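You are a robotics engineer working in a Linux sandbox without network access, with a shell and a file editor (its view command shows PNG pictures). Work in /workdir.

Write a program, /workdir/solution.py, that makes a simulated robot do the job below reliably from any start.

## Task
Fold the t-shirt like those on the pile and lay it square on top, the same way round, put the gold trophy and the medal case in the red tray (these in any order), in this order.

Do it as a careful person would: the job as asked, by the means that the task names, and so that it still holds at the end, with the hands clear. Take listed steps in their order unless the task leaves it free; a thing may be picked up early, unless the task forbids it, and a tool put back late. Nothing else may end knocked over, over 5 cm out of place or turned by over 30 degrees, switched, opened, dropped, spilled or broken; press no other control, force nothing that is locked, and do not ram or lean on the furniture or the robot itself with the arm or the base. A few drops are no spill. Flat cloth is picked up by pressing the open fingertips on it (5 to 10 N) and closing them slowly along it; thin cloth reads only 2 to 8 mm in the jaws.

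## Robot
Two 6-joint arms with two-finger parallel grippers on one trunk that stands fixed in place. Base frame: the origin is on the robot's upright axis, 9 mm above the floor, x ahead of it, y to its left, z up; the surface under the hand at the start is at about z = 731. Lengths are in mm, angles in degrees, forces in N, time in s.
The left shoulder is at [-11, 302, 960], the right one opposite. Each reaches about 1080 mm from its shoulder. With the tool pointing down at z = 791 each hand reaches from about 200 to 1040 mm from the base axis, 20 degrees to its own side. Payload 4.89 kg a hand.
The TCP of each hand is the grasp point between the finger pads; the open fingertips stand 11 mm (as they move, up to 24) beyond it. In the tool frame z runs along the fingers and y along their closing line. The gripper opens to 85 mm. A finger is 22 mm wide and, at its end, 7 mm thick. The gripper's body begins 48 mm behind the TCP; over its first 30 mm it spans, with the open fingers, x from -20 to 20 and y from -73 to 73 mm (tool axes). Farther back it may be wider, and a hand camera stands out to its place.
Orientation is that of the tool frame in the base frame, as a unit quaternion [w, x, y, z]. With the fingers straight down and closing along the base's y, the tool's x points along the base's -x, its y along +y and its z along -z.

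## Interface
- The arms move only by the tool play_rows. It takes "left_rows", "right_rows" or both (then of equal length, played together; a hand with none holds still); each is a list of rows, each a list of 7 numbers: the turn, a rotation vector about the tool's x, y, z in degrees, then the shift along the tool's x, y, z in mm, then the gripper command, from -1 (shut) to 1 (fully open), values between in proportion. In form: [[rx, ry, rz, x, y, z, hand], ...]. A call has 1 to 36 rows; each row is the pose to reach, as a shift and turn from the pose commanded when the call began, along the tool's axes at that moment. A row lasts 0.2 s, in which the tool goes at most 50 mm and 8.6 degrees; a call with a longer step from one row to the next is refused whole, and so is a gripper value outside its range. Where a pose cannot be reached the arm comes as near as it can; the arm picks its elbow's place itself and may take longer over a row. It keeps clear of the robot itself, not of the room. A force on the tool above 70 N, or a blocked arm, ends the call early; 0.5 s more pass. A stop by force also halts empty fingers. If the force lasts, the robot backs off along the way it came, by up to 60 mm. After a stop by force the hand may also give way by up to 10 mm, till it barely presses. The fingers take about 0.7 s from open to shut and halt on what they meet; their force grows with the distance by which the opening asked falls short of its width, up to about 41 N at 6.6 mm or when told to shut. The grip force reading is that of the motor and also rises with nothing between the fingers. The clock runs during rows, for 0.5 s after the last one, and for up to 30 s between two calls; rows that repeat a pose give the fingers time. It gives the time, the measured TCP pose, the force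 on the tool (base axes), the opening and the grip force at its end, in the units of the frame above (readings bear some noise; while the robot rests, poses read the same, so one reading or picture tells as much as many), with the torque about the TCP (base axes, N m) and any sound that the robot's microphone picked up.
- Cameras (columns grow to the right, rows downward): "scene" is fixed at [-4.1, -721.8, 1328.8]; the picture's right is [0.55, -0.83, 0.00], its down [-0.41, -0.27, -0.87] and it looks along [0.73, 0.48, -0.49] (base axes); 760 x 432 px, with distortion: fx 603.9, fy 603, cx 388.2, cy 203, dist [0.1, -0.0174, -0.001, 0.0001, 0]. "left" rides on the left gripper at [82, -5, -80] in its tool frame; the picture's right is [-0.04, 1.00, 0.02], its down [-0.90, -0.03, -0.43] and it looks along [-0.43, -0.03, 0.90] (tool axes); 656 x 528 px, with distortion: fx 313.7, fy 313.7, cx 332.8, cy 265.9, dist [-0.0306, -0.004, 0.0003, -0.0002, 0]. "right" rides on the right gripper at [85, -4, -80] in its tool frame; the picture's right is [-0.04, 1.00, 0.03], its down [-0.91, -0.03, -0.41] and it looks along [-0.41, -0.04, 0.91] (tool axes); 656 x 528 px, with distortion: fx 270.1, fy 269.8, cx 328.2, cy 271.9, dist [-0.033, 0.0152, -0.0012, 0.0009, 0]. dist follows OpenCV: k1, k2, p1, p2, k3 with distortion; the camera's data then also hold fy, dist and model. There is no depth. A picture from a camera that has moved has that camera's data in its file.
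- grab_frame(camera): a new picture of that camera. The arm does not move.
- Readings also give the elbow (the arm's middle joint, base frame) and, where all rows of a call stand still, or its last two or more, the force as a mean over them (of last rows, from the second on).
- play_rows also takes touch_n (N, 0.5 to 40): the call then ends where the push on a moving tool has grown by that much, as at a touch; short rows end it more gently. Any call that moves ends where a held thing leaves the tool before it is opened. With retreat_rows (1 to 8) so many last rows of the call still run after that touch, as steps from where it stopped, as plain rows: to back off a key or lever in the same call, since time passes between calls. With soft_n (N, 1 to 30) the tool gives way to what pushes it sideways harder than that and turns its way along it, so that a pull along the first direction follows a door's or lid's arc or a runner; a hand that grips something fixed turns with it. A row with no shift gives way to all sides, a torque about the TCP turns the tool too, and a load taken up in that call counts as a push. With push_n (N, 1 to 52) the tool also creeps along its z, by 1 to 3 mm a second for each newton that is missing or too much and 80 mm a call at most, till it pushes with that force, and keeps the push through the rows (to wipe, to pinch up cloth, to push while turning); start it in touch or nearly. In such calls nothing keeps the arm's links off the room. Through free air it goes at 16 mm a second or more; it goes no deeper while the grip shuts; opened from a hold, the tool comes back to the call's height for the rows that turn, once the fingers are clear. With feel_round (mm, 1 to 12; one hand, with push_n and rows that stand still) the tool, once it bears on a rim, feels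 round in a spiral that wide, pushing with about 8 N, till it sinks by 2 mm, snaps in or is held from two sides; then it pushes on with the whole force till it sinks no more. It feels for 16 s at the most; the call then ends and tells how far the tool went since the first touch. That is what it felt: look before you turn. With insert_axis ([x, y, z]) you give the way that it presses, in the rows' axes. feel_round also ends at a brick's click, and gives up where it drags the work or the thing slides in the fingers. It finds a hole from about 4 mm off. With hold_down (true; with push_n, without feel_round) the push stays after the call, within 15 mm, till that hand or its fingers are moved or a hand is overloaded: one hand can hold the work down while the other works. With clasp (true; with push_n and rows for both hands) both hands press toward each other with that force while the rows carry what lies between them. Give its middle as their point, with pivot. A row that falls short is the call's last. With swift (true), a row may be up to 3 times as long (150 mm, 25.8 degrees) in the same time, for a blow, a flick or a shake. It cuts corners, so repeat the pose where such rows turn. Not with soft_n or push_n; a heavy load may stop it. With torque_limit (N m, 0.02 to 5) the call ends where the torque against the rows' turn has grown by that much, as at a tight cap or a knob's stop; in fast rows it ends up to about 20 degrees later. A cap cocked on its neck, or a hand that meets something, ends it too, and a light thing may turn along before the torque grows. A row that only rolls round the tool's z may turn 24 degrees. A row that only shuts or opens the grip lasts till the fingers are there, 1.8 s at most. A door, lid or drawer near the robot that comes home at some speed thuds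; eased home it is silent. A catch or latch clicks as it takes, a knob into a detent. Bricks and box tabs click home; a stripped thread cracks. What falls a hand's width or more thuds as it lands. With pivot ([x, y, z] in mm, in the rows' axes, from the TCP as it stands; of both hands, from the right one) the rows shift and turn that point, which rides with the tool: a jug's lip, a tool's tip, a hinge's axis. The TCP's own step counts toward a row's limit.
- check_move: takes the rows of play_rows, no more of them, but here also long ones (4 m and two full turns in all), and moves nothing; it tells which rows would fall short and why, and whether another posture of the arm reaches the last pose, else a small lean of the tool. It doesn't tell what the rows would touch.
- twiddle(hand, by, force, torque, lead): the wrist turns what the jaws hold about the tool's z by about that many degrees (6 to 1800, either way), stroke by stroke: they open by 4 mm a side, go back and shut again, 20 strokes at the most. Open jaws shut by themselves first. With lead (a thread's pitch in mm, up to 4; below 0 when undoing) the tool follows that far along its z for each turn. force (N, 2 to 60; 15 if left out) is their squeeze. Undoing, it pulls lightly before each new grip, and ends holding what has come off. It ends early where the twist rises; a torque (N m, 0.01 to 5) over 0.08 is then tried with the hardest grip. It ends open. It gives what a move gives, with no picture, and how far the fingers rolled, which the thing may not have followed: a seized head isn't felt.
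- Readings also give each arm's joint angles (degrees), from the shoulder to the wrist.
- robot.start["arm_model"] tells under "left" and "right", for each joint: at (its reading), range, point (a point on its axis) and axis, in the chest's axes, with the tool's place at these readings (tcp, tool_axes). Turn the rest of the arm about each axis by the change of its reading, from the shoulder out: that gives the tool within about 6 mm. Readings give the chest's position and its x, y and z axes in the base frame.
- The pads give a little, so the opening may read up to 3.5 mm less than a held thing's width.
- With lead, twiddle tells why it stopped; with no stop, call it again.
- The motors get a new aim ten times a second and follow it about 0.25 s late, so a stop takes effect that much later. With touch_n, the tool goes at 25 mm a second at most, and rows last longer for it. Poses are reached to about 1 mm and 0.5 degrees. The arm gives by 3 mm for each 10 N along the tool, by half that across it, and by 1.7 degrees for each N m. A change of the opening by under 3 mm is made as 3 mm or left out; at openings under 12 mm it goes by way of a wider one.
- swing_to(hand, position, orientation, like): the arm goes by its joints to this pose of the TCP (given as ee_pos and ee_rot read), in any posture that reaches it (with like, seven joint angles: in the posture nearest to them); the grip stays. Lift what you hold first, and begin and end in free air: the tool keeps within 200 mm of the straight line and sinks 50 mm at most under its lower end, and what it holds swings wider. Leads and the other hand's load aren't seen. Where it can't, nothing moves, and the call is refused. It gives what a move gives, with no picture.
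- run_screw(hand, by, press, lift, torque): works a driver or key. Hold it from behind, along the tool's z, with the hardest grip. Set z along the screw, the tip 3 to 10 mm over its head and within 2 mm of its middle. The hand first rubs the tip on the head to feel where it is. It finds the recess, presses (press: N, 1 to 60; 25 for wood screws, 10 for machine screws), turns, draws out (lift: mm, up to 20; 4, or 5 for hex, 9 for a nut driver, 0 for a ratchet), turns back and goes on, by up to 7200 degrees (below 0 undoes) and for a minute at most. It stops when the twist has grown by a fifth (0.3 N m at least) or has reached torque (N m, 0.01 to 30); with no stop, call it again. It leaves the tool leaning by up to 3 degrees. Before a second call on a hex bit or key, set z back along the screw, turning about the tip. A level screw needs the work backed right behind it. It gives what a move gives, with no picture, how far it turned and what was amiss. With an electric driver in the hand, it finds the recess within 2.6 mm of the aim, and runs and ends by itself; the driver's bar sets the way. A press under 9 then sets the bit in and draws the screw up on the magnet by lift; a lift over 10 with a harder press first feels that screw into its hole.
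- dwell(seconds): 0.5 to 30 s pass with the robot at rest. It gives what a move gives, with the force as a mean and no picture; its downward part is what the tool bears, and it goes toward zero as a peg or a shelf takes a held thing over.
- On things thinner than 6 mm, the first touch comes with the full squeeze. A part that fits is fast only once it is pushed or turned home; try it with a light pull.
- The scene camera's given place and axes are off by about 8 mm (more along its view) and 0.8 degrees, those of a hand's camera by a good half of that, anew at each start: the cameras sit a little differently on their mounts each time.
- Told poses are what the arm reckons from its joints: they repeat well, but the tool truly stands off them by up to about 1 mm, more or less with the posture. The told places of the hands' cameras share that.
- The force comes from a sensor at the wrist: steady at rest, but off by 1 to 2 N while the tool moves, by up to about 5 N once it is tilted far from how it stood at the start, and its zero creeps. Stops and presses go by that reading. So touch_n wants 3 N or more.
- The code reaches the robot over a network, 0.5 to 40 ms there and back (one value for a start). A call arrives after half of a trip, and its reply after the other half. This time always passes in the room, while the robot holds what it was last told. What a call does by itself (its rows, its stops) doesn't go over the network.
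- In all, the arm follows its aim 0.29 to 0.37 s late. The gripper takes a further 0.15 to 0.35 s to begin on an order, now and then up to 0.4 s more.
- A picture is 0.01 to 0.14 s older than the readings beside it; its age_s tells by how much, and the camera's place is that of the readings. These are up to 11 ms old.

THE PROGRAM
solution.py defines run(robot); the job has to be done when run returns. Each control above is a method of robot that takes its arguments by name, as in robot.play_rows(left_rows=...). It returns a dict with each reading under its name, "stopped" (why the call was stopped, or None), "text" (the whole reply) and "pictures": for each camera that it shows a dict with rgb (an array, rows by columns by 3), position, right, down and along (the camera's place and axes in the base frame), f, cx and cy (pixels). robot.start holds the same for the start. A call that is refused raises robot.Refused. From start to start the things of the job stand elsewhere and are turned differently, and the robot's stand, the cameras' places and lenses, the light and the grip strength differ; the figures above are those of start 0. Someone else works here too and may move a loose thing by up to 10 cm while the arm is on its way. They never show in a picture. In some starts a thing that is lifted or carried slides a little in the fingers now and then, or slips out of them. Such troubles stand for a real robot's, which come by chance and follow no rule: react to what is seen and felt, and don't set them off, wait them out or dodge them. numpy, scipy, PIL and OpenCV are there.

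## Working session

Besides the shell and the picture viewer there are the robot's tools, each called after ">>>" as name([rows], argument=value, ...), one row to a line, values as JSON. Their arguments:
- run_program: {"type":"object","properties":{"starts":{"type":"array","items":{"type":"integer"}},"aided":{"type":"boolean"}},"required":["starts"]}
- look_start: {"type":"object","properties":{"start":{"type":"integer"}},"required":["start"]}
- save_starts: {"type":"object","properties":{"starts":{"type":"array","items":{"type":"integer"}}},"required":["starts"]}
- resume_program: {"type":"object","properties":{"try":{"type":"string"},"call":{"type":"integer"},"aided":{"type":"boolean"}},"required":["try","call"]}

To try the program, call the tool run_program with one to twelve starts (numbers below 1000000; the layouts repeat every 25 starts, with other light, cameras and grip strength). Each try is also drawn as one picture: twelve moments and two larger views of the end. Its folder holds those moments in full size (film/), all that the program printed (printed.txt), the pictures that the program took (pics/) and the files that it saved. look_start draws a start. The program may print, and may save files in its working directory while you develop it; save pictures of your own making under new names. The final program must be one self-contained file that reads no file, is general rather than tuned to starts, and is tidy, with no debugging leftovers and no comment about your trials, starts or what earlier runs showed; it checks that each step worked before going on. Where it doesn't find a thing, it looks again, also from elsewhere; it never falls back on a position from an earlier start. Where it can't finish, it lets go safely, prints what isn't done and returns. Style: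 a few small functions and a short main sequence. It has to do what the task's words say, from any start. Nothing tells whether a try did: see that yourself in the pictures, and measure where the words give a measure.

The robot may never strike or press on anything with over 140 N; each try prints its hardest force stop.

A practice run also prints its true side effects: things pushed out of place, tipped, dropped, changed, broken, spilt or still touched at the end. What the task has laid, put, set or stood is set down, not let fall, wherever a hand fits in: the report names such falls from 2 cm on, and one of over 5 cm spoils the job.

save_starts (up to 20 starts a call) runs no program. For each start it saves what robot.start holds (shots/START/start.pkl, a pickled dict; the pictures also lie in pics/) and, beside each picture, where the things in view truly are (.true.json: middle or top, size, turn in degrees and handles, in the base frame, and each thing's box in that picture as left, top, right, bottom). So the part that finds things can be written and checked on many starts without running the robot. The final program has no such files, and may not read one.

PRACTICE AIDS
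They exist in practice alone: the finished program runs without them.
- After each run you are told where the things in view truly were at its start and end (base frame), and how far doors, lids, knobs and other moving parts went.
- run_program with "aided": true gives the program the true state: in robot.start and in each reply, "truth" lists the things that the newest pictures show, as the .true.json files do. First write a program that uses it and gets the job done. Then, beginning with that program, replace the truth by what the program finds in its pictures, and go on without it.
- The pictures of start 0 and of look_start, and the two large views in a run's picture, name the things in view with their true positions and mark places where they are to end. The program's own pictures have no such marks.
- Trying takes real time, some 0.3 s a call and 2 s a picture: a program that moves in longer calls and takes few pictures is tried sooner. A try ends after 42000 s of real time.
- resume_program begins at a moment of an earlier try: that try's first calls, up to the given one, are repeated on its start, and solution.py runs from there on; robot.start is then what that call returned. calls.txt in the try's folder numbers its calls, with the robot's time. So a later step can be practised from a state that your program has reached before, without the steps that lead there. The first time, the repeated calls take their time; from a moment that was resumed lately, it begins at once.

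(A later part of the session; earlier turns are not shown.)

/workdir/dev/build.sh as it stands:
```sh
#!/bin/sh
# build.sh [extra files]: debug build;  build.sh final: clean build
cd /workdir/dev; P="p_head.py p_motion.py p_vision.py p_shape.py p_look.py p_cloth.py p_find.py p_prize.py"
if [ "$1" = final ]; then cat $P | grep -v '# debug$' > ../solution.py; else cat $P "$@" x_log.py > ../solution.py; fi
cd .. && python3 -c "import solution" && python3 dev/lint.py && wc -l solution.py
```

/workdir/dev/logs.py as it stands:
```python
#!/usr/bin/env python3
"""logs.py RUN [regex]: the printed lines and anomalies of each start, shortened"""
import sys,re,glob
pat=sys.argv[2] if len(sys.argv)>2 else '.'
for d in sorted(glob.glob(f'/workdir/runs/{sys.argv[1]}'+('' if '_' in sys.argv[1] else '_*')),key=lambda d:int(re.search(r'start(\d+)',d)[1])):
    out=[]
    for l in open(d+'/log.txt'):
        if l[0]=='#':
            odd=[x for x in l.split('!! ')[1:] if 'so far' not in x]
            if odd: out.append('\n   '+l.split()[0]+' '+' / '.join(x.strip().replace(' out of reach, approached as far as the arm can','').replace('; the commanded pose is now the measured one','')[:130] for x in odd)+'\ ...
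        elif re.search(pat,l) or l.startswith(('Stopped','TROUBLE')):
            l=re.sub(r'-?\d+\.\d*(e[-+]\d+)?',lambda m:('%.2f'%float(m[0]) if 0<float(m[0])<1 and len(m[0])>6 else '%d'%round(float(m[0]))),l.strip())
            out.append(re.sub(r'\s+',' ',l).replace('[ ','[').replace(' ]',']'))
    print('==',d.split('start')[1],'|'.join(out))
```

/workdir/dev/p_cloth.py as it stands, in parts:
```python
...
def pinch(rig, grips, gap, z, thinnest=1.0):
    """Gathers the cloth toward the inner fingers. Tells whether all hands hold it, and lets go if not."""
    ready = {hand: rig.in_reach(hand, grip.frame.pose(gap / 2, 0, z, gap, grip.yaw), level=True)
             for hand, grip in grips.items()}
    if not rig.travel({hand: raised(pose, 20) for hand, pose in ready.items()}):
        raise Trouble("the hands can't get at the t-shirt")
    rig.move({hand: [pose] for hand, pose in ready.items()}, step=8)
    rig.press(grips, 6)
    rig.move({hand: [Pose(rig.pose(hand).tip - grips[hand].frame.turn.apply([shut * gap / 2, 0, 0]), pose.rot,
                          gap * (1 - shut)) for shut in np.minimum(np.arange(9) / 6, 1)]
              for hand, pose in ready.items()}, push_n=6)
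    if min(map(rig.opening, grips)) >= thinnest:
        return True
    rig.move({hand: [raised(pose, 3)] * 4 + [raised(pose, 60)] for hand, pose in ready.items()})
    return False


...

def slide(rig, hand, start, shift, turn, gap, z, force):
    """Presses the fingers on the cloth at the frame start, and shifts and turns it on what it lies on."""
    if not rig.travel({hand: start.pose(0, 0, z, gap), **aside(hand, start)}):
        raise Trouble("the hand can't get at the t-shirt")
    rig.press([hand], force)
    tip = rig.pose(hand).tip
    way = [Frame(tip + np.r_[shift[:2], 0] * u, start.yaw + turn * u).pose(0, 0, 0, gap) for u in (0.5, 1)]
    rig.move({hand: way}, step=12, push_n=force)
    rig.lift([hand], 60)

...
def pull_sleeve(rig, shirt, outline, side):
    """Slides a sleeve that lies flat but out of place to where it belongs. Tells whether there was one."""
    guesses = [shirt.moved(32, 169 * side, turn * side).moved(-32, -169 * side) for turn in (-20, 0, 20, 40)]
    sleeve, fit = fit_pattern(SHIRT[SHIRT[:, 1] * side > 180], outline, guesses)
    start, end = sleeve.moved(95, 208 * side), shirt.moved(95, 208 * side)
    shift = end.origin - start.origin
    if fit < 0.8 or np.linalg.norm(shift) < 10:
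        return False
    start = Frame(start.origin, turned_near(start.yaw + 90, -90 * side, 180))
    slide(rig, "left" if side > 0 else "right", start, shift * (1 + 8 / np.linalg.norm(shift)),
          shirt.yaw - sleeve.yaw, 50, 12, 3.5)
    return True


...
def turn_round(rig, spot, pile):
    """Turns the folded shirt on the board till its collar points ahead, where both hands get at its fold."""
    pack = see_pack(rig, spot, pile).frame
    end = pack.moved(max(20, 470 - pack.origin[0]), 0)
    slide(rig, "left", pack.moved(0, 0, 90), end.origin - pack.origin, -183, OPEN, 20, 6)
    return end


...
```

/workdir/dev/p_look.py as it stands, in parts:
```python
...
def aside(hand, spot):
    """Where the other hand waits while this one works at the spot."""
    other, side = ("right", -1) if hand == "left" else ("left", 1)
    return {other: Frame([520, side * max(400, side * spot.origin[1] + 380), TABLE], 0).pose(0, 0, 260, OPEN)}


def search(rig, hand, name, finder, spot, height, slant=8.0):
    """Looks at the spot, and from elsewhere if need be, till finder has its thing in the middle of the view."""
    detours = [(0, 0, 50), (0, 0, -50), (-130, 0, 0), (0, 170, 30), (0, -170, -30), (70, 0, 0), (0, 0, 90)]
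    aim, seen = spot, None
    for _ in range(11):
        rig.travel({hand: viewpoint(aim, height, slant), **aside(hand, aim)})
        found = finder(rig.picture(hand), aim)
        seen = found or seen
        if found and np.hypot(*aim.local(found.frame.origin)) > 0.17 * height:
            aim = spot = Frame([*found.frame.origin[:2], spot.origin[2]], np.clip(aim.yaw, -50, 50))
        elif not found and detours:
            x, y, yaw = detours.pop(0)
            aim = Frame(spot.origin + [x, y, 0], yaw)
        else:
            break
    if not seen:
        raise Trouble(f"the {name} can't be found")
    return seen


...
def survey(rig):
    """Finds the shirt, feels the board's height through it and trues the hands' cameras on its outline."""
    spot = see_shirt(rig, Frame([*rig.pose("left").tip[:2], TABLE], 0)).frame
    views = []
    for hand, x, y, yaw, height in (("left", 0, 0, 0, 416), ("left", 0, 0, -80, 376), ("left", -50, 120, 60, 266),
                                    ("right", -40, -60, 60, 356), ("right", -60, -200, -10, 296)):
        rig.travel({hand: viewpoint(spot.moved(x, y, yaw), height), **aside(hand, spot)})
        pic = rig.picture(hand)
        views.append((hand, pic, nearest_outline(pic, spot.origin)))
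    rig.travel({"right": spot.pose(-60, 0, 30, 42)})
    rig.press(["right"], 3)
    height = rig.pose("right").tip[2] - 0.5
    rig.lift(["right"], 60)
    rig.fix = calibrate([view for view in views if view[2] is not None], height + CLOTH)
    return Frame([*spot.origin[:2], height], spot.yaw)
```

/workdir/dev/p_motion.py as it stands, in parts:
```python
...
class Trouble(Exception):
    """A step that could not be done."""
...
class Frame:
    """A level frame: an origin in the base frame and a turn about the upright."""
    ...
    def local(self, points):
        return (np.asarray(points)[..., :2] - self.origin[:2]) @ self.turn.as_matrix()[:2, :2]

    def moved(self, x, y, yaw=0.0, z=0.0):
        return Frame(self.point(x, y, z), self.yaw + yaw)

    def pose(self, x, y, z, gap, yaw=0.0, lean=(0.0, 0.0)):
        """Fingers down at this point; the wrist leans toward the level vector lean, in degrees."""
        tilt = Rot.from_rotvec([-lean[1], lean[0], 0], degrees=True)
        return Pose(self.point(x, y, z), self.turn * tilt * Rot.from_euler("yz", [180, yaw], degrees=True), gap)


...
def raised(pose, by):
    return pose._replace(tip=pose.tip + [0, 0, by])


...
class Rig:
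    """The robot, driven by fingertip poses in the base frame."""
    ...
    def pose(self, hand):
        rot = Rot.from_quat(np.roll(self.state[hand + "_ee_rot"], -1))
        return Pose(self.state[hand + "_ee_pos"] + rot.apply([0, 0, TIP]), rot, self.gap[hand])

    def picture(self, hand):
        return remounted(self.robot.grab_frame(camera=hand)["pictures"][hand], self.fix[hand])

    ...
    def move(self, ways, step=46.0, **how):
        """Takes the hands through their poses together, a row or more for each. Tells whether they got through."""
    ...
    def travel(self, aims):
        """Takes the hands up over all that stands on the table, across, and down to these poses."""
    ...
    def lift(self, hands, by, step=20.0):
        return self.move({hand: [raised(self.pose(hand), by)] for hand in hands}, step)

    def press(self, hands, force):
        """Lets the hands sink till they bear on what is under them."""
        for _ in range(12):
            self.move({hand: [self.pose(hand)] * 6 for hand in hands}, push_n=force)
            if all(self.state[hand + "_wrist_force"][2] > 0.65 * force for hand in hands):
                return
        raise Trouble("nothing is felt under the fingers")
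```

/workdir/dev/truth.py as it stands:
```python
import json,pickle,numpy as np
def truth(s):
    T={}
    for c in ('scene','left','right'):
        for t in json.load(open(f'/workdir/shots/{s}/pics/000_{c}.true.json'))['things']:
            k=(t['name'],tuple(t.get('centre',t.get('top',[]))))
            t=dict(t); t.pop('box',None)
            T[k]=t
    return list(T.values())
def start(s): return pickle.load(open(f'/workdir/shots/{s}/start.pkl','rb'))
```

View /workdir/runs/010_start1/film.png

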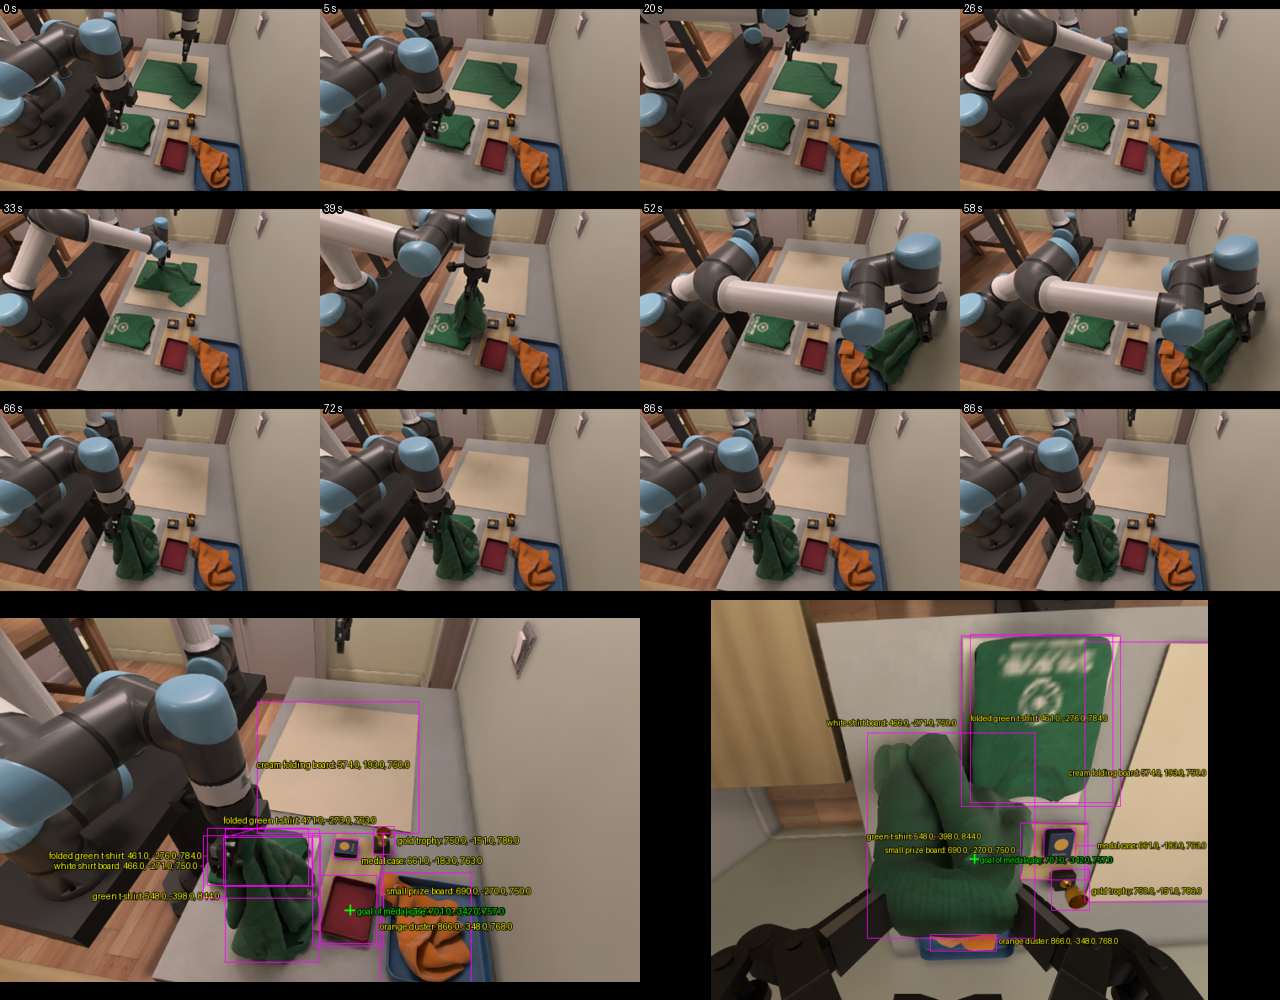

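```bash
cd /workdir && chmod +x dev/*.py; dev/logs.py 010_start0; ls runs | sed 's/_start.*//' | uniq -c | tr '\n' ' '; echo; for f in $(grep -l "passed its limit" runs/*/log.txt runs/*/printed.txt); do echo == $f; grep -n -B2 -A1 -m1 "passed its limit" $f | cut -c1-230; done; sed -n 15,24p runs/010_start0/log.txt; cat runs/010_start1/calls.txt | sed -n 15,22p
```

```text
== 0 pile [411 -405 768] -12 [219 178]|spread [649 12 737] -7 0.98 [131 226] 6|side -1 True [647 6 737] -7 0.98 88|side 1 True [643 7 737] -12 1 86|strip [638 5 737] -11 [448 176]|pack [518 29 737] -12 [223 180]|pack [544 23 737] -9 [227 179]|pile [412 -404 768] -12 [219 179]|pile [417 -401 793] -13 [222 191]|end [-106 -100] [115 106]|tray [625 -498 737] 82 [139 102]|gold trophy [610 -380 737] 61 [38 38]|glance [0 0]|glance [4 0]|
   #84 stopped in row 15 (right hand): the force on the tool changed by as much as was asked; the commanded pose now lies on the row's li
   |tray [625 -499 737] 82 [137 102]|gold trophy [622 -530 737] -8 [38 38]|tray [625 -499 737] 82 [137 102]|medal case [711 -344 737] 75 [53 38]|glance [0 -1]|glance None|tray [625 -499 737] 82 [137 101]|medal case [634 -465 737] 81 [56 38]
      1 003       2 004      12 005       4 006      10 007      12 008      12 009       2 010 
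== runs/005_start17/log.txt
34-TOUCH left 24.200000000000045 [-1.3, 0.6, 5.4]
35-#21 move t=25.5 real=29 l:[521.8, 245.0, 824.8] F[0.2, 0.7, -0.4] o0.0 g36.6 r:[462.2, -180.4, 786.8] F[0.2, -0.6, 0.0] o0.0 g34.3 
36:#22 move t=27.9 real=31 l:[521.9, 244.9, 825.1] F[0.3, 0.9, 0.0] o0.0 g37.0 r:[461.4, -180.4, 767.6] F[0.6, -0.2, 0.1] o7.6 g0.0 stopped in row 10 (right hand): the force on the tool passed its limit at 70 N (the readings are f
37-#23 move t=29.3 real=33 l:[521.8, 244.9, 825.1] F[0.0, 0.8, -0.2] o0.0 g35.9 r:[461.4, -180.4, 767.1] F[-1.5, -0.4, 5.5] o0.0 g0.0 
== runs/005_start9/log.txt
30-{'stopped': None, 'text': 'every row is in reach', 'every row is in reach': '', 'truth': [{'name': 'green t-shirt', 'centre': [468.0, 138.0, 747.0], 'corners': [[231.0, -23.0, 745.0], [567.0, -120.0, 747.0], [613.0, 338.0, 745.
31-#18 move t=21.4 real=22 l:[347.7, 356.2, 788.7] F[0.3, 0.3, -0.2] o0.0 g34.6 r:[347.4, -74.5, 788.4] F[-0.5, -0.3, 0.4] o0.0 g35.6 
32:#19 move t=24.1 real=28 l:[347.3, 356.2, 767.8] F[-3.5, -2.1, 12.3] o7.2 g0.1 r:[347.3, -74.7, 788.2] F[0.0, -0.4, 0.3] o0.0 g35.2 stopped in row 11 (left hand): the force on the tool passed its limit at 71 N (the readings are 
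33-#20 move t=25.5 real=32 l:[347.1, 356.4, 767.6] F[-0.3, -0.1, 4.4] o0.0 g0.0 r:[347.2, -74.7, 788.3] F[-0.3, -0.1, 0.1] o0.0 g35.3 
== runs/008_start15/log.txt
17-#16 t=24.7/25 push_n=5 r[457.7 223.1 784.9] F0.4 o19.5
18-#17 t=26.6/36 push_n=5 r[457.9 223.4 773.4] F0.3 o19.5
19:#18 t=28.2/50 push_n=5 r[458.4 224.3 767.9] F1.9 o19.5 !! stops so far: 1, the hardest at 141 N !! stopped in row 6 (right hand): the force on the tool passed its limit at 141 N (the readings are from after the stop); the comma
20-#19 t=30.1/97 push_n=5 r[458.5 224.5 767.7] F4.9 o19.5 !! stops so far: 1, the hardest at 141 N
== runs/010_start1/log.txt
17-#17 t=26.1/21 push_n=3 r[508.7 185.6 784.7] F-0.3 o41.9
18-#18 t=28.0/23 push_n=3 r[508.7 185.4 776.7] F0.1 o41.9
19:#19 t=29.1/29 push_n=3 r[509.2 186.1 777.2] F1.6 o41.6 !! stops so far: 1, the hardest at 139 N !! stopped in row 3 (right hand): the force on the tool passed its limit at 139 N (the readings are from after the stop); the comma
20-#20 t=31.1/49 push_n=3 r[509.2 186.1 777.2] F2.5 o41.9 !! stops so far: 1, the hardest at 139 N
#15 t=22.3/19 r[590.9  19.5 799.1] F0.4 o41.6
#16 t=24.2/21 push_n=3 r[590.6  19.1 793.3] F0.5 o41.6
#17 t=26.1/22 push_n=3 r[590.8  19.4 786.7] F0.8 o41.6
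#18 t=28.0/23 push_n=3 r[591.1  19.5 781.6] F0.7 o41.6
#19 t=29.9/25 push_n=3 r[590.8  19.3 775.8] F0.4 o41.6
#20 t=31.8/26 push_n=3 r[591.   19.4 770.3] F0.8 o41.6
#21 t=33.7/30 push_n=3 r[591.1  19.4 765.2] F0.4 o41.6
#22 t=35.6/37 push_n=3 r[591.1  19.6 761.4] F4.6 o41.6
#23 t=37.1/42 r[590.2  18.9 820. ] F0.0 o41.6
#24 t=41.8/46 l[ 520.3  399.9 1029.3] F-0.2 o85.1 r[ 486.2 -409.9 1031. ] F0.4 o85.1
15 22.3 s play_rows
16 24.2 s play_rows
17 26.1 s play_rows
18 28.0 s play_rows
19 29.1 s play_rows
20 31.1 s play_rows
21 32.5 s play_rows
22 37.3 s play_rows
```

```bash
cd /workdir && ls runs/010_start1/pics | head -30 | tr '\n' ' '; ls runs/010_start1/film | tr '\n' ' '; cat dev/show.py dev/mont.py; for s in runs/008_start*; do echo $s $(grep -m4 "push_n=5" $s/log.txt | sed 's/.*r\[//; s/o[0-9.]*.*//' | awk '{print $3,$4}' | tr '\n' ' '); done
```

```text
000_left.json 000_left.png 000_right.json 000_right.png 000_scene.json 000_scene.png 002_left.json 002_left.png 004_left.json 004_left.png 007_left.json 007_left.png 009_left.json 009_left.png 012_left.json 012_left.png 014_right.json 014_right.png 017_right.json 017_right.png 028_right.json 028_right.png 031_right.json 031_right.png 033_right.json 033_right.png 035_right.json 035_right.png 037_right.json 037_right.png 00_0s.png 01_5s.png 02_20s.png 03_26s.png 04_33s.png 05_39s.png 06_52s.png 07_58s.png 08_66s.png 09_72s.png 10_86s.png 11_86s.png #!/usr/bin/env python3
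"""show.py cols width run[:pic,pic] ... : top views of the overview pictures of runs"""
import sys,re; sys.path.insert(0,'/workdir/dev')
from vis import *; from truth import truth
out=[]
for a in sys.argv[3:]:
    run,_,sel=a.partition(':')
    for d in sorted(glob.glob(f'/workdir/runs/{run}' + ('' if '_' in run else '_*')),key=lambda d:int(re.search(r'start(\d+)',d)[1])):
        T=truth(int(re.search(r'start(\d+)',d)[1])%25); g=lambda n:max([t for t in T if t['name']==n],key=lambda t:t['centre'][2])
        b=g('cream folding board'); pl=g('folded green t-shirt')
        for f in sorted(glob.glob(d+'/pics/*.png')):
            n=os.path.basename(f)[:-4]; p=load(f); tag=os.path.basename(d)+' '+n
            m=re.search(r'>(\d+)',sel)
            if int(n[:3])<=(int(m[1]) if m else 0): continue
            high=p['position'][2]>1000
            if 'L' in sel and 'left' in n and high: out.append((tag,top(p,b['centre'],b['yaw']+90,b['centre'][2]+8,290,.8)))
            elif 'R' in sel and 'right' in n and high: out.append((tag,top(p,pl['centre'],pl['yaw']+90,pl['centre'][2]+20,170,.5)))
            elif ('S' in sel and 'scene' in n) or ('c' in sel and not high) or n[:3] in sel.split(','): out.append((tag,p['rgb']))
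mont(out,'/workdir/v/m.jpg',int(sys.argv[1]),int(sys.argv[2])); print(len(out))
#!/usr/bin/env python3
import sys
from PIL import Image, ImageDraw
def mont(files,out,cols=3,w=656):
    ims=[Image.open(f).convert('RGB') if isinstance(f,str) else Image.fromarray(f[1]) for f in files]
    ims=[i.resize((w,int(i.height*w/i.width)),Image.LANCZOS) for i in ims]
    rows=[ims[i:i+cols] for i in range(0,len(ims),cols)]
    hs=[max(i.height for i in r) for r in rows]
    M=Image.new('RGB',(w*min(cols,len(ims)),sum(hs))); d=ImageDraw.Draw(M)
    for k,(i,f) in enumerate(zip(ims,files)):
        xy=((k%cols)*w,sum(hs[:k//cols])); M.paste(i,xy)
        t='/'.join(f.split('/')[-3::2]) if isinstance(f,str) else f[0]
        d.rectangle([xy,(xy[0]+6*len(t)+4,xy[1]+12)],fill=0); d.text((xy[0]+2,xy[1]),t,fill=(255,255,0))
    M.save(out,quality=90)
if __name__=='__main__':
    mont(sys.argv[3:],'/workdir/v/m.jpg',int(sys.argv[1]),int(sys.argv[2]))
runs/008_start0 789. ] 778.1] F0.5 767.5] F0.8 763.1] F5.5
runs/008_start11 786.9] F0.6 775.9] F0.4 767.9] F5.3
runs/008_start12 786.8] F0.2 774.7] F0.3 771.3] F4.4
runs/008_start14 786.9] F0.0 774.7] F-0.1 773.5] F4.3
runs/008_start15 784.9] F0.4 773.4] F0.3 767.9] F1.9 767.7] F4.9
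runs/008_start16 788.2] F0.7 776.8] F0.5 769.8] F6.2
runs/008_start22 786.6] F-0.1 774.8] F1.0 773.2] F5.0
runs/008_start24 786.2] F0.2 775. ] 768.2] F4.7
runs/008_start4 785.5] F-0.2 772.8] F0.6 771.7] F4.9
runs/008_start5 793.8] F0.4 784.4] F0.7 779.7] F2.2 779.2] F5.3
runs/008_start7 788. ] 780.9] F4.8
runs/008_start8 785. ] 773. ] 771.7] F4.0
```

```bash
cd /workdir/dev && cat > e8.py <<'E'

def run(robot):
    rig = Rig(robot)
    b = [t for t in robot.start['truth'] if t['name'] == 'cream folding board'][0]
    board = Frame(np.add(b['centre'], [0, 0, 2]), b['yaw'] + 90)
    rng = np.random.default_rng(int(b['centre'][0]))
    for method in 'B' * 10 + 'D' * 6 + 'A' * 6:
        at = board.moved(rng.uniform(-150, 60), rng.uniform(-110, 60))
        rig.travel({'right': at.pose(0, 0, 230, 42), **aside('right', board)})
        robot.dwell(seconds=5)
        rig.travel({'right': at.pose(0, 0, 30, 42)})
        if method == 'A':
            rig.press(['right'], 3)
        elif method == 'B':
            rig.move({'right': [at.pose(0, 0, -20, 42)]}, step=4, touch_n=3)
        else:
            rig.press(['right'], 10)
        hard = 'hardest' in rig.state['text']
        print(method, int(round(10 * (rig.pose('right').tip[2] - board.origin[2]))), rig.state['right_wrist_force'][2], 'SPIKE' if hard else '')
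        rig.lift(['right'], 60)
        if hard:
            rig.picture('right'); return
E
./build.sh e8.py; python3 -c "
import sys; sys.path.insert(0,'.')
from truth import truth
print([t for t in truth(0) if 'cream' in t['name']])"; cd ..; for s in runs/008_start*; do echo $s $(grep -B1 -m4 "push_n=5" $s/log.txt | sed 's/.*t=[0-9.]*\///; s/ .*r\[/ /; s/o[0-9.]*.*//' | awk '{print $1,$4}' | tr '\n' '|'); done
```

```text
unused set()
long lines [783, 798, 800, 801, 802]
806 solution.py
[{'name': 'cream folding board', 'centre': [649.0, 8.0, 734.0], 'size': [525.0, 465.0, 6.0], 'yaw': -98.0, 'tilt': 0, 'foot_top_z': [731.0, 737.0]}]
runs/008_start0 23 798.9]|24 789.|25 778.1]|27 767.5]|55 763.1]|
runs/008_start11 26 799.6]|27 786.9]|29 775.9]|58 767.9]|
runs/008_start12 24 798.9]|25 786.8]|33 774.7]|63 771.3]|
runs/008_start14 21 798.9]|23 786.9]|36 774.7]|76 773.5]|
runs/008_start15 24 798.2]|25 784.9]|36 773.4]|50 767.9]|97 767.7]|
runs/008_start16 24 798.8]|25 788.2]|31 776.8]|58 769.8]|
runs/008_start22 23 798.2]|25 786.6]|38 774.8]|78 773.2]|
runs/008_start24 23 798.3]|25 786.2]|26 775.|50 768.2]|
runs/008_start4 21 798.3]|23 785.5]|40 772.8]|78 771.7]|
runs/008_start5 25 798.9]|26 793.8]|36 784.4]|56 779.7]|95 779.2]|
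runs/008_start7 20 798.3]|29 788.|51 780.9]|
runs/008_start8 21 798.3]|22 785.|37 773.|78 771.7]|
```

>>> run_program(starts=[4,11,15,16,24], aided=true)

```text
start 4: the program ran to its end; ended at 338 s after 138 calls; force stops 0; side effects: none; picture: runs/011_start4/film.png
truly, at the start (base frame, mm): green t-shirt middle [672.0, 29.0, 748.0], its own corners (two of the hem, then the upper outer ends) [[424.0, -100.0, 747.0], [467.0, 227.0, 747.0], [823.0, 262.0, 748.0], [748.0, -237.0, 748.0]], the middle of its top edge [873.0, 0.0, 747.0], 100% lying open; gold trophy middle [666.0, -317.0, 777.0], turned -107.0 degrees; prize tray top [654.0, -482.0, 749.0], turned 77.0 degrees; medal case middle [741.0, -326.0, 756.0], turned 26.0 degrees; cream folding board middle [667.0, 31.0, 743.0], turned -98.0 degrees; red tray middle [654.0, -482.0, 757.0], turned 77.0 degrees; small prize board middle [672.0, -431.0, 742.0], turned -108.0 degrees; orange duster middle [794.0, -583.0, 763.0], its own corners [[813.0, -570.0, 746.0], [853.0, -659.0, 750.0], [851.0, -558.0, 784.0], [728.0, -455.0, 765.0]], 32% lying open; folded green t-shirt middle [446.0, -382.0, 776.0], turned -96.0 degrees; folded green t-shirt middle [459.0, -377.0, 755.0], turned -98.0 degrees; blue dish middle [820.0, -597.0, 754.0], turned -104.0 degrees; white shirt board middle [451.0, -378.0, 742.0], turned -97.0 degrees
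truly, at the end (base frame, mm): green t-shirt middle [673.0, 29.0, 748.0], its own corners (two of the hem, then the upper outer ends) [[427.0, -100.0, 747.0], [470.0, 227.0, 747.0], [821.0, 260.0, 747.0], [746.0, -233.0, 747.0]], the middle of its top edge [872.0, -1.0, 747.0], 100% lying open; gold trophy middle [666.0, -317.0, 777.0], turned -107.0 degrees; prize tray top [654.0, -482.0, 749.0], turned 77.0 degrees; medal case middle [741.0, -326.0, 756.0], turned 26.0 degrees; cream folding board middle [667.0, 31.0, 743.0], turned -98.0 degrees; folded green t-shirt middle [459.0, -377.0, 755.0], turned -98.0 degrees; white shirt board middle [451.0, -378.0, 742.0], turned -97.0 degrees; folded green t-shirt middle [446.0, -382.0, 776.0], turned -96.0 degrees; small prize board middle [672.0, -431.0, 742.0], turned -108.0 degrees

start 11: the program ran to its end; ended at 293 s after 114 calls; force stops 1, the hardest at 137 N; side effects: club tee is still touched; picture: runs/011_start11/film.png
truly, at the start (base frame, mm): green t-shirt middle [575.0, 269.0, 744.0], its own corners (two of the hem, then the upper outer ends) [[405.0, 40.0, 743.0], [304.0, 357.0, 744.0], [608.0, 544.0, 744.0], [761.0, 64.0, 744.0]], the middle of its top edge [768.0, 331.0, 743.0], 100% lying open; gold trophy middle [727.0, -119.0, 778.0], turned 150.0 degrees; prize tray top [741.0, -234.0, 745.0], turned 94.0 degrees; medal case middle [756.0, -44.0, 752.0], turned 178.0 degrees; folded green t-shirt middle [516.0, -212.0, 772.0], turned -75.0 degrees; cream folding board middle [569.0, 267.0, 739.0], turned -72.0 degrees; folded green t-shirt middle [525.0, -206.0, 751.0], turned -77.0 degrees; white shirt board middle [520.0, -206.0, 738.0], turned -76.0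 degrees; red tray middle [741.0, -234.0, 752.0], turned 94.0 degrees; small prize board middle [736.0, -161.0, 738.0], turned -86.0 degrees
truly, at the end (base frame, mm): green t-shirt middle [571.0, 270.0, 749.0], its own corners (two of the hem, then the upper outer ends) [[399.0, 68.0, 754.0], [320.0, 337.0, 750.0], [600.0, 538.0, 744.0], [751.0, 65.0, 744.0]], the middle of its top edge [759.0, 330.0, 743.0], 97% lying open; gold trophy middle [727.0, -119.0, 778.0], turned 150.0 degrees; prize tray top [741.0, -234.0, 745.0], turned 94.0 degrees; medal case middle [756.0, -44.0, 752.0], turned 178.0 degrees; cream folding board middle [569.0, 267.0, 739.0], turned -72.0 degrees

start 15: the program ran to its end; ended at 270 s after 106 calls; force stops 1, the hardest at 138 N; side effects: club tee is still touched; picture: runs/011_start15/film.png
truly, at the start (base frame, mm): green t-shirt middle [551.0, 220.0, 745.0], its own corners (two of the hem, then the upper outer ends) [[325.0, 46.0, 743.0], [313.0, 379.0, 743.0], [657.0, 476.0, 746.0], [674.0, -28.0, 746.0]], the middle of its top edge [753.0, 227.0, 745.0], 100% lying open; gold trophy middle [751.0, -162.0, 775.0], turned 136.0 degrees; prize tray top [726.0, -302.0, 746.0], turned 93.0 degrees; medal case middle [684.0, -130.0, 752.0], turned 134.0 degrees; red tray middle [726.0, -302.0, 753.0], turned 93.0 degrees; small prize board middle [725.0, -239.0, 739.0], turned -85.0 degrees; folded green t-shirt middle [506.0, -278.0, 774.0], turned -82.0 degrees; cream folding board middle [544.0, 220.0, 740.0], turned -88.0 degrees; orange duster middle [899.0, -283.0, 759.0], its own corners [[913.0, -269.0, 743.0], [983.0, -348.0, 745.0], [954.0, -251.0, 790.0], [783.0, -196.0,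 756.0]], 36% lying open; folded green t-shirt middle [516.0, -273.0, 752.0], turned -85.0 degrees; white shirt board middle [511.0, -272.0, 740.0], turned -83.0 degrees; blue dish middle [928.0, -287.0, 751.0], turned -82.0 degrees
truly, at the end (base frame, mm): green t-shirt middle [551.0, 216.0, 751.0], its own corners (two of the hem, then the upper outer ends) [[340.0, 55.0, 756.0], [333.0, 359.0, 754.0], [641.0, 464.0, 745.0], [655.0, -22.0, 745.0]], the middle of its top edge [743.0, 221.0, 745.0], 94% lying open; gold trophy middle [751.0, -162.0, 775.0], turned 136.0 degrees; medal case middle [684.0, -130.0, 752.0], turned 134.0 degrees; cream folding board middle [544.0, 220.0, 740.0], turned -88.0 degrees

start 16: the program ran to its end; ended at 253 s after 97 calls; force stops 1, the hardest at 122 N; side effects: club tee is still touched; picture: runs/011_start16/film.png
truly, at the start (base frame, mm): green t-shirt middle [589.0, 230.0, 746.0], its own corners (two of the hem, then the upper outer ends) [[399.0, 17.0, 745.0], [327.0, 342.0, 746.0], [647.0, 501.0, 746.0], [756.0, 8.0, 746.0]], the middle of its top edge [787.0, 273.0, 745.0], 100% lying open; gold trophy middle [799.0, -145.0, 776.0], turned 94.0 degrees; prize tray top [814.0, -254.0, 748.0], turned 105.0 degrees; medal case middle [850.0, -80.0, 755.0], turned -31.0 degrees; folded green t-shirt middle [595.0, -256.0, 776.0], turned -81.0 degrees; folded green t-shirt middle [605.0, -255.0, 754.0], turned -83.0 degrees; white shirt board middle [599.0, -251.0, 741.0], turned -82.0 degrees; cream folding board middle [583.0, 228.0, 741.0], turned -78.0 degrees; red tray middle [814.0, -254.0, 756.0], turned 105.0 degrees; small prize board middle [814.0, -203.0, 741.0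], turned -80.0 degrees
truly, at the end (base frame, mm): green t-shirt middle [591.0, 230.0, 752.0], its own corners (two of the hem, then the upper outer ends) [[411.0, 25.0, 747.0], [343.0, 340.0, 754.0], [642.0, 484.0, 751.0], [738.0, 22.0, 755.0]], the middle of its top edge [768.0, 272.0, 745.0], 94% lying open; gold trophy middle [799.0, -145.0, 776.0], turned 94.0 degrees; prize tray top [814.0, -254.0, 748.0], turned 105.0 degrees; medal case middle [850.0, -80.0, 755.0], turned -31.0 degrees; cream folding board middle [583.0, 228.0, 741.0], turned -78.0 degrees

start 24: the program ran to its end; ended at 342 s after 137 calls; force stops 0; side effects: none; picture: runs/011_start24/film.png
truly, at the start (base frame, mm): green t-shirt middle [512.0, 117.0, 744.0], its own corners (two of the hem, then the upper outer ends) [[293.0, -67.0, 744.0], [268.0, 265.0, 744.0], [608.0, 377.0, 745.0], [645.0, -126.0, 745.0]], the middle of its top edge [714.0, 132.0, 744.0], 100% lying open; gold trophy middle [609.0, -295.0, 776.0], turned 138.0 degrees; prize tray top [639.0, -409.0, 747.0], turned 96.0 degrees; medal case middle [673.0, -221.0, 753.0], turned -53.0 degrees; red tray middle [639.0, -409.0, 754.0], turned 96.0 degrees; small prize board middle [638.0, -354.0, 740.0], turned -82.0 degrees; folded green t-shirt middle [407.0, -347.0, 773.0], turned -81.0 degrees; folded green t-shirt middle [418.0, -338.0, 752.0], turned -83.0 degrees; white shirt board middle [411.0, -341.0, 739.0], turned -82.0 degrees; cream folding board middle [506.0, 116.0, 739.0], turned -86.0 degrees; orange duster middle [811.0, -440.0, 760.0], its own corners [[824.0, -421.0, 743.0], [892.0, -490.0, 747.0], [858.0, -402.0, 791.0], [704.0, -351.0, 779.0]], 31%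 lying open; blue dish middle [840.0, -443.0, 752.0], turned -83.0 degrees
truly, at the end (base frame, mm): green t-shirt middle [498.0, 134.0, 754.0], its own corners (two of the hem, then the upper outer ends) [[312.0, 136.0, 747.0], [427.0, 150.0, 746.0], [450.0, 218.0, 743.0], [570.0, -52.0, 757.0]], the middle of its top edge [632.0, 187.0, 746.0], 52% lying open; gold trophy middle [609.0, -295.0, 776.0], turned 138.0 degrees; prize tray top [639.0, -409.0, 747.0], turned 96.0 degrees; medal case middle [673.0, -221.0, 753.0], turned -53.0 degrees; cream folding board middle [506.0, 116.0, 739.0], turned -86.0 degrees
```

```bash
cd /workdir; for d in runs/011_*; do echo $d $(grep -v '^#' $d/log.txt | tr '\n' '|'); done; for s in 11 15 16; do tail -9 runs/011_start$s/log.txt | cut -c1-100; done; sed -n 1,12p runs/011_start4/log.txt | cut -c1-120;  awk '/^#/{split($2,a,"/"); printf "%d ", a[2]-p; p=a[2]} !/^#/{printf "[%s]\n",$0}' runs/011_start24/log.txt
```

```text
runs/011_start11 B 13 2.2 |B 13 2.5 |B 13 2.5 |B 12 1.9 |B 12 2.1 |B 12 1.4 |B 10 1.4 |B 10 1.5 |B 9 1.2 |B 11 1.6 |D 5 10.1 |D 8 8.6 |D 10 10.0 |D 9 9.1 |D 6 10.6 |D 6 9.7 |A 9 2.2 |A 11 2.6 |A 0 4.0 SPIKE|
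runs/011_start15 B 10 1.9 |B 12 2.1 |B 12 1.8 |B 10 1.9 |B 11 1.2 |B 12 1.8 |B 11 2.0 |B 12 2.5 |B 10 2.2 |B 11 1.7 |D 5 11.0 |D 8 9.1 |D 7 9.0 |D 6 9.7 |D 6 8.9 |D 6 9.5 |A 11 2.7 |A 2 3.7 SPIKE|
runs/011_start16 B 14 2.8 |B 12 1.9 |B 10 2.4 |B 11 1.9 |B 12 2.2 |B 11 2.4 |B 12 1.9 |B 10 1.9 |B 11 1.5 |B 11 1.5 |D 6 9.9 |D 6 9.9 |D 8 10.6 |D 4 11.7 |D 6 9.9 |D 6 10.6 |A 1 3.3 SPIKE|
runs/011_start24 B 16 1.9 |B 14 2.0 |B 15 2.2 |B 16 2.0 |B 16 1.6 |B 15 2.4 |B 15 1.6 |B 16 1.9 |B 17 1.7 |B 14 1.8 |D 10 9.7 |D 8 10.5 |D 10 10.9 |D 9 9.2 |D 9 9.5 |D 9 8.5 |A 12 2.4 |A 12 2.9 |A 68 2.3 |A 34 2.8 |A 72 2.0 |A 54 2.6 |
runs/011_start4 B 11 1.7 |B 12 1.4 |B 11 1.4 |B 13 1.4 |B 12 1.1 |B 11 1.7 |B 11 1.7 |B 12 1.4 |B 11 1.8 |B 13 1.3 |D 2 10.9 |D 6 10.4 |D 5 10.7 |D 5 8.9 |D 6 9.7 |D 6 9.1 |A 9 2.3 |A 9 3.7 |A 10 3.6 |A 9 2.5 |A 10 2.7 |A 12 2.6 |
#107 t=282.0/625 push_n=3 r[460.5 264.7 787.7] F0.7 o41.0
#108 t=283.9/626 push_n=3 r[460.6 264.5 782.7] F0.4 o41.0
#109 t=285.8/627 push_n=3 r[460.6 264.9 775.2] F-0.4 o41.0
#110 t=287.8/631 push_n=3 r[460.2 265.  767.6] F0.1 o41.0
#111 t=289.3/638 push_n=3 r[460.6 265.8 765.2] F1.7 o40.7 !! stops so far: 1, the hardest at 137 N !
#112 t=291.2/656 push_n=3 r[460.6 265.9 765. ] F4.0 o41.0 !! stops so far: 1, the hardest at 137 N
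A 0 4.0 SPIKE
#113 t=292.7/670 r[460.5 265.5 823.3] F-1.1 o40.7 !! stops so far: 1, the hardest at 137 N
#114 grab_frame right 817.0 [[399, 68, 754], [320, 337, 750], [600, 538, 744], [751, 65, 744]]
#99 t=259.7/620 push_n=3 r[520.1 173.4 789. ] F0.1 o41.3
#100 t=261.6/621 push_n=3 r[520.3 173.5 781.7] F-0.4 o41.3
#101 t=263.5/623 push_n=3 r[520.4 173.5 774.2] F-0.1 o41.3
#102 t=265.4/624 push_n=3 r[520.  173.3 767.3] F0.7 o41.3
#103 t=266.8/636 push_n=3 r[521.1 174.4 767.4] F1.0 o40.8 !! stops so far: 1, the hardest at 138 N !
#104 t=268.7/668 push_n=3 r[521.7 175.1 766.2] F3.7 o40.8 !! stops so far: 1, the hardest at 138 N
A 2 3.7 SPIKE
#105 t=270.2/688 r[521.4 174.1 824.2] F0.4 o40.8 !! stops so far: 1, the hardest at 138 N
#106 grab_frame right 820.0 [[340, 55, 756], [333, 359, 754], [641, 464, 745], [655, -22, 745]]
#90 t=241.3/528 push_n=3 r[624.1 245.5 791.2] F0.5 o42.5
#91 t=243.2/529 push_n=3 r[624.1 245.5 785.1] F0.7 o42.5
#92 t=245.2/530 push_n=3 r[624.1 245.6 782.5] F0.8 o42.5
#93 t=247.1/532 push_n=3 r[624.3 245.7 777.1] F0.6 o42.5
#94 t=249.0/533 push_n=3 r[624.1 245.6 770.9] F0.1 o42.5
#95 t=251.0/544 push_n=3 r[624.9 246.2 767.1] F3.3 o42.0 !! stops so far: 1, the hardest at 122 N !!
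A 1 3.3 SPIKE
#96 t=252.6/571 r[624.9 245.8 826.6] F-0.8 o42.0 !! stops so far: 1, the hardest at 122 N
#97 grab_frame right 815.0 [[411, 25, 747], [343, 340, 754], [642, 484, 751], [738, 22, 755]]
#1 t=4.0/3 l[ 519.6  410.4 1028.7] F0.2 o85.3 r[525.6  87.3 998.8] F-0.2 o42.5
#2 t=9.5/6 seconds=5
#3 t=11.5/8 r[527.2  86.6 799.2] F-0.1 o42.5
#4 t=14.0/28 touch_n=3 r[527.2  87.1 770.1] F1.7 o42.8 !! stopped in row 10 (right hand): the force on the tool changed 
B 11 1.7 
#5 t=15.4/38 r[526.7  87.  829.4] F-0.3 o42.5
#6 t=17.4/39 l[ 519.6  410.6 1028.7] F-0.6 o85.3 r[632.1  57.4 999. ] F-0.6 o42.5
#7 t=22.9/43 seconds=5
#8 t=24.9/44 r[629.7  58.1 798.5] F-0.3 o42.5
#9 t=27.3/61 touch_n=3 r[630.3  57.8 770.2] F1.4 o42.8 !! stopped in row 10 (right hand): the force on the tool changed 
B 12 1.4 
#10 t=28.7/67 r[629.9  57.1 829.9] F-0.8 o42.5
2 3 2 19 [B 16 1.9 ]
10 2 3 2 17 [B 14 2.0 ]
10 2 3 2 11 [B 15 2.2 ]
7 2 3 2 9 [B 16 2.0 ]
7 2 3 2 11 [B 16 1.6 ]
7 1 4 1 12 [B 15 2.4 ]
6 2 3 2 12 [B 15 1.6 ]
6 2 3 1 14 [B 16 1.9 ]
6 1 3 2 12 [B 17 1.7 ]
6 1 3 2 11 [B 14 1.8 ]
6 2 3 2 1 20 [D 10 9.7 ]
10 1 4 1 4 23 [D 8 10.5 ]
10 1 3 2 3 21 [D 10 10.9 ]
11 2 3 2 3 21 [D 9 9.2 ]
8 1 4 1 3 19 [D 9 9.5 ]
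8 1 3 2 4 19 [D 9 8.5 ]
8 1 3 2 2 1 1 1 20 [A 12 2.4 ]
8 2 4 1 1 2 1 10 31 [A 12 2.9 ]
19 14 18 9 17 20 19 19 18 [A 68 2.3 ]
11 2 3 7 14 13 13 16 [A 34 2.8 ]
8 2 3 7 13 15 16 15 [A 72 2.0 ]
12 1 3 6 13 14 14 18 [A 54 2.6 ]
9 
```

```bash
cd /workdir/dev && cat > patch.py <<'E'
def rep(f,a,b):
    s=open('/workdir/dev/'+f).read(); assert s.count(a)==1,(f,s.count(a),a); open('/workdir/dev/'+f,'w').write(s.replace(a,b))
E
python3 - <<'E'
from patch import rep
s=open('p_motion.py').read()
s=s[:s.index('    def press(self')]+'''    def press(self, hands, force):
        """Lowers the hands till they touch, then lets them bear down with this force."""
        for hand in hands:
            if self.move({hand: [raised(self.pose(hand), -60)]}, step=4.5, touch_n=3):
                raise Trouble("nothing is felt under the fingers")
        self.move({hand: [self.pose(hand)] * 6 for hand in hands}, push_n=force)
'''
open('p_motion.py','w').write(s)
rep('p_cloth.py','''    rig.move({hand: [pose] for hand, pose in ready.items()}, step=8)
''','')
rep('p_cloth.py','raised(pose, 20) for hand, pose in ready','raised(pose, 15) for hand, pose in ready')
rep('p_cloth.py','start.pose(0, 0, z, gap), **aside','start.pose(0, 0, 35, gap), **aside')
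rep('p_cloth.py','turn, gap, z, force):','turn, gap, force):')
rep('p_cloth.py','50, 12, 3.5)','50, 3.5)')
rep('p_cloth.py','OPEN, 20, 6)','OPEN, 6)')
rep('p_look.py','''    rig.press(["right"], 3)
    height = rig.pose("right").tip[2] - 0.5''','''    rig.press(["right"], 5)
    height = rig.pose("right").tip[2]''')
rep('p_look.py','''        if found and np.hypot(*aim.local(found.frame.origin)) > 0.17 * height:
            aim = spot = Frame([*found.frame.origin[:2], spot.origin[2]], np.clip(aim.yaw, -50, 50))
        elif not found and detours:
''','''        middle = found and spot.origin + np.clip(found.frame.origin - spot.origin, (-200, -300, 0), (130, 300, 0))
        if found and np.hypot(*aim.local(middle)) > 0.17 * height:
            aim = Frame(middle, np.clip(aim.yaw, -50, 50))
        elif not found and detours:
''')
E
./build.sh
```

```text
unused set()
long lines [775, 777, 778, 779]
783 solution.py
```

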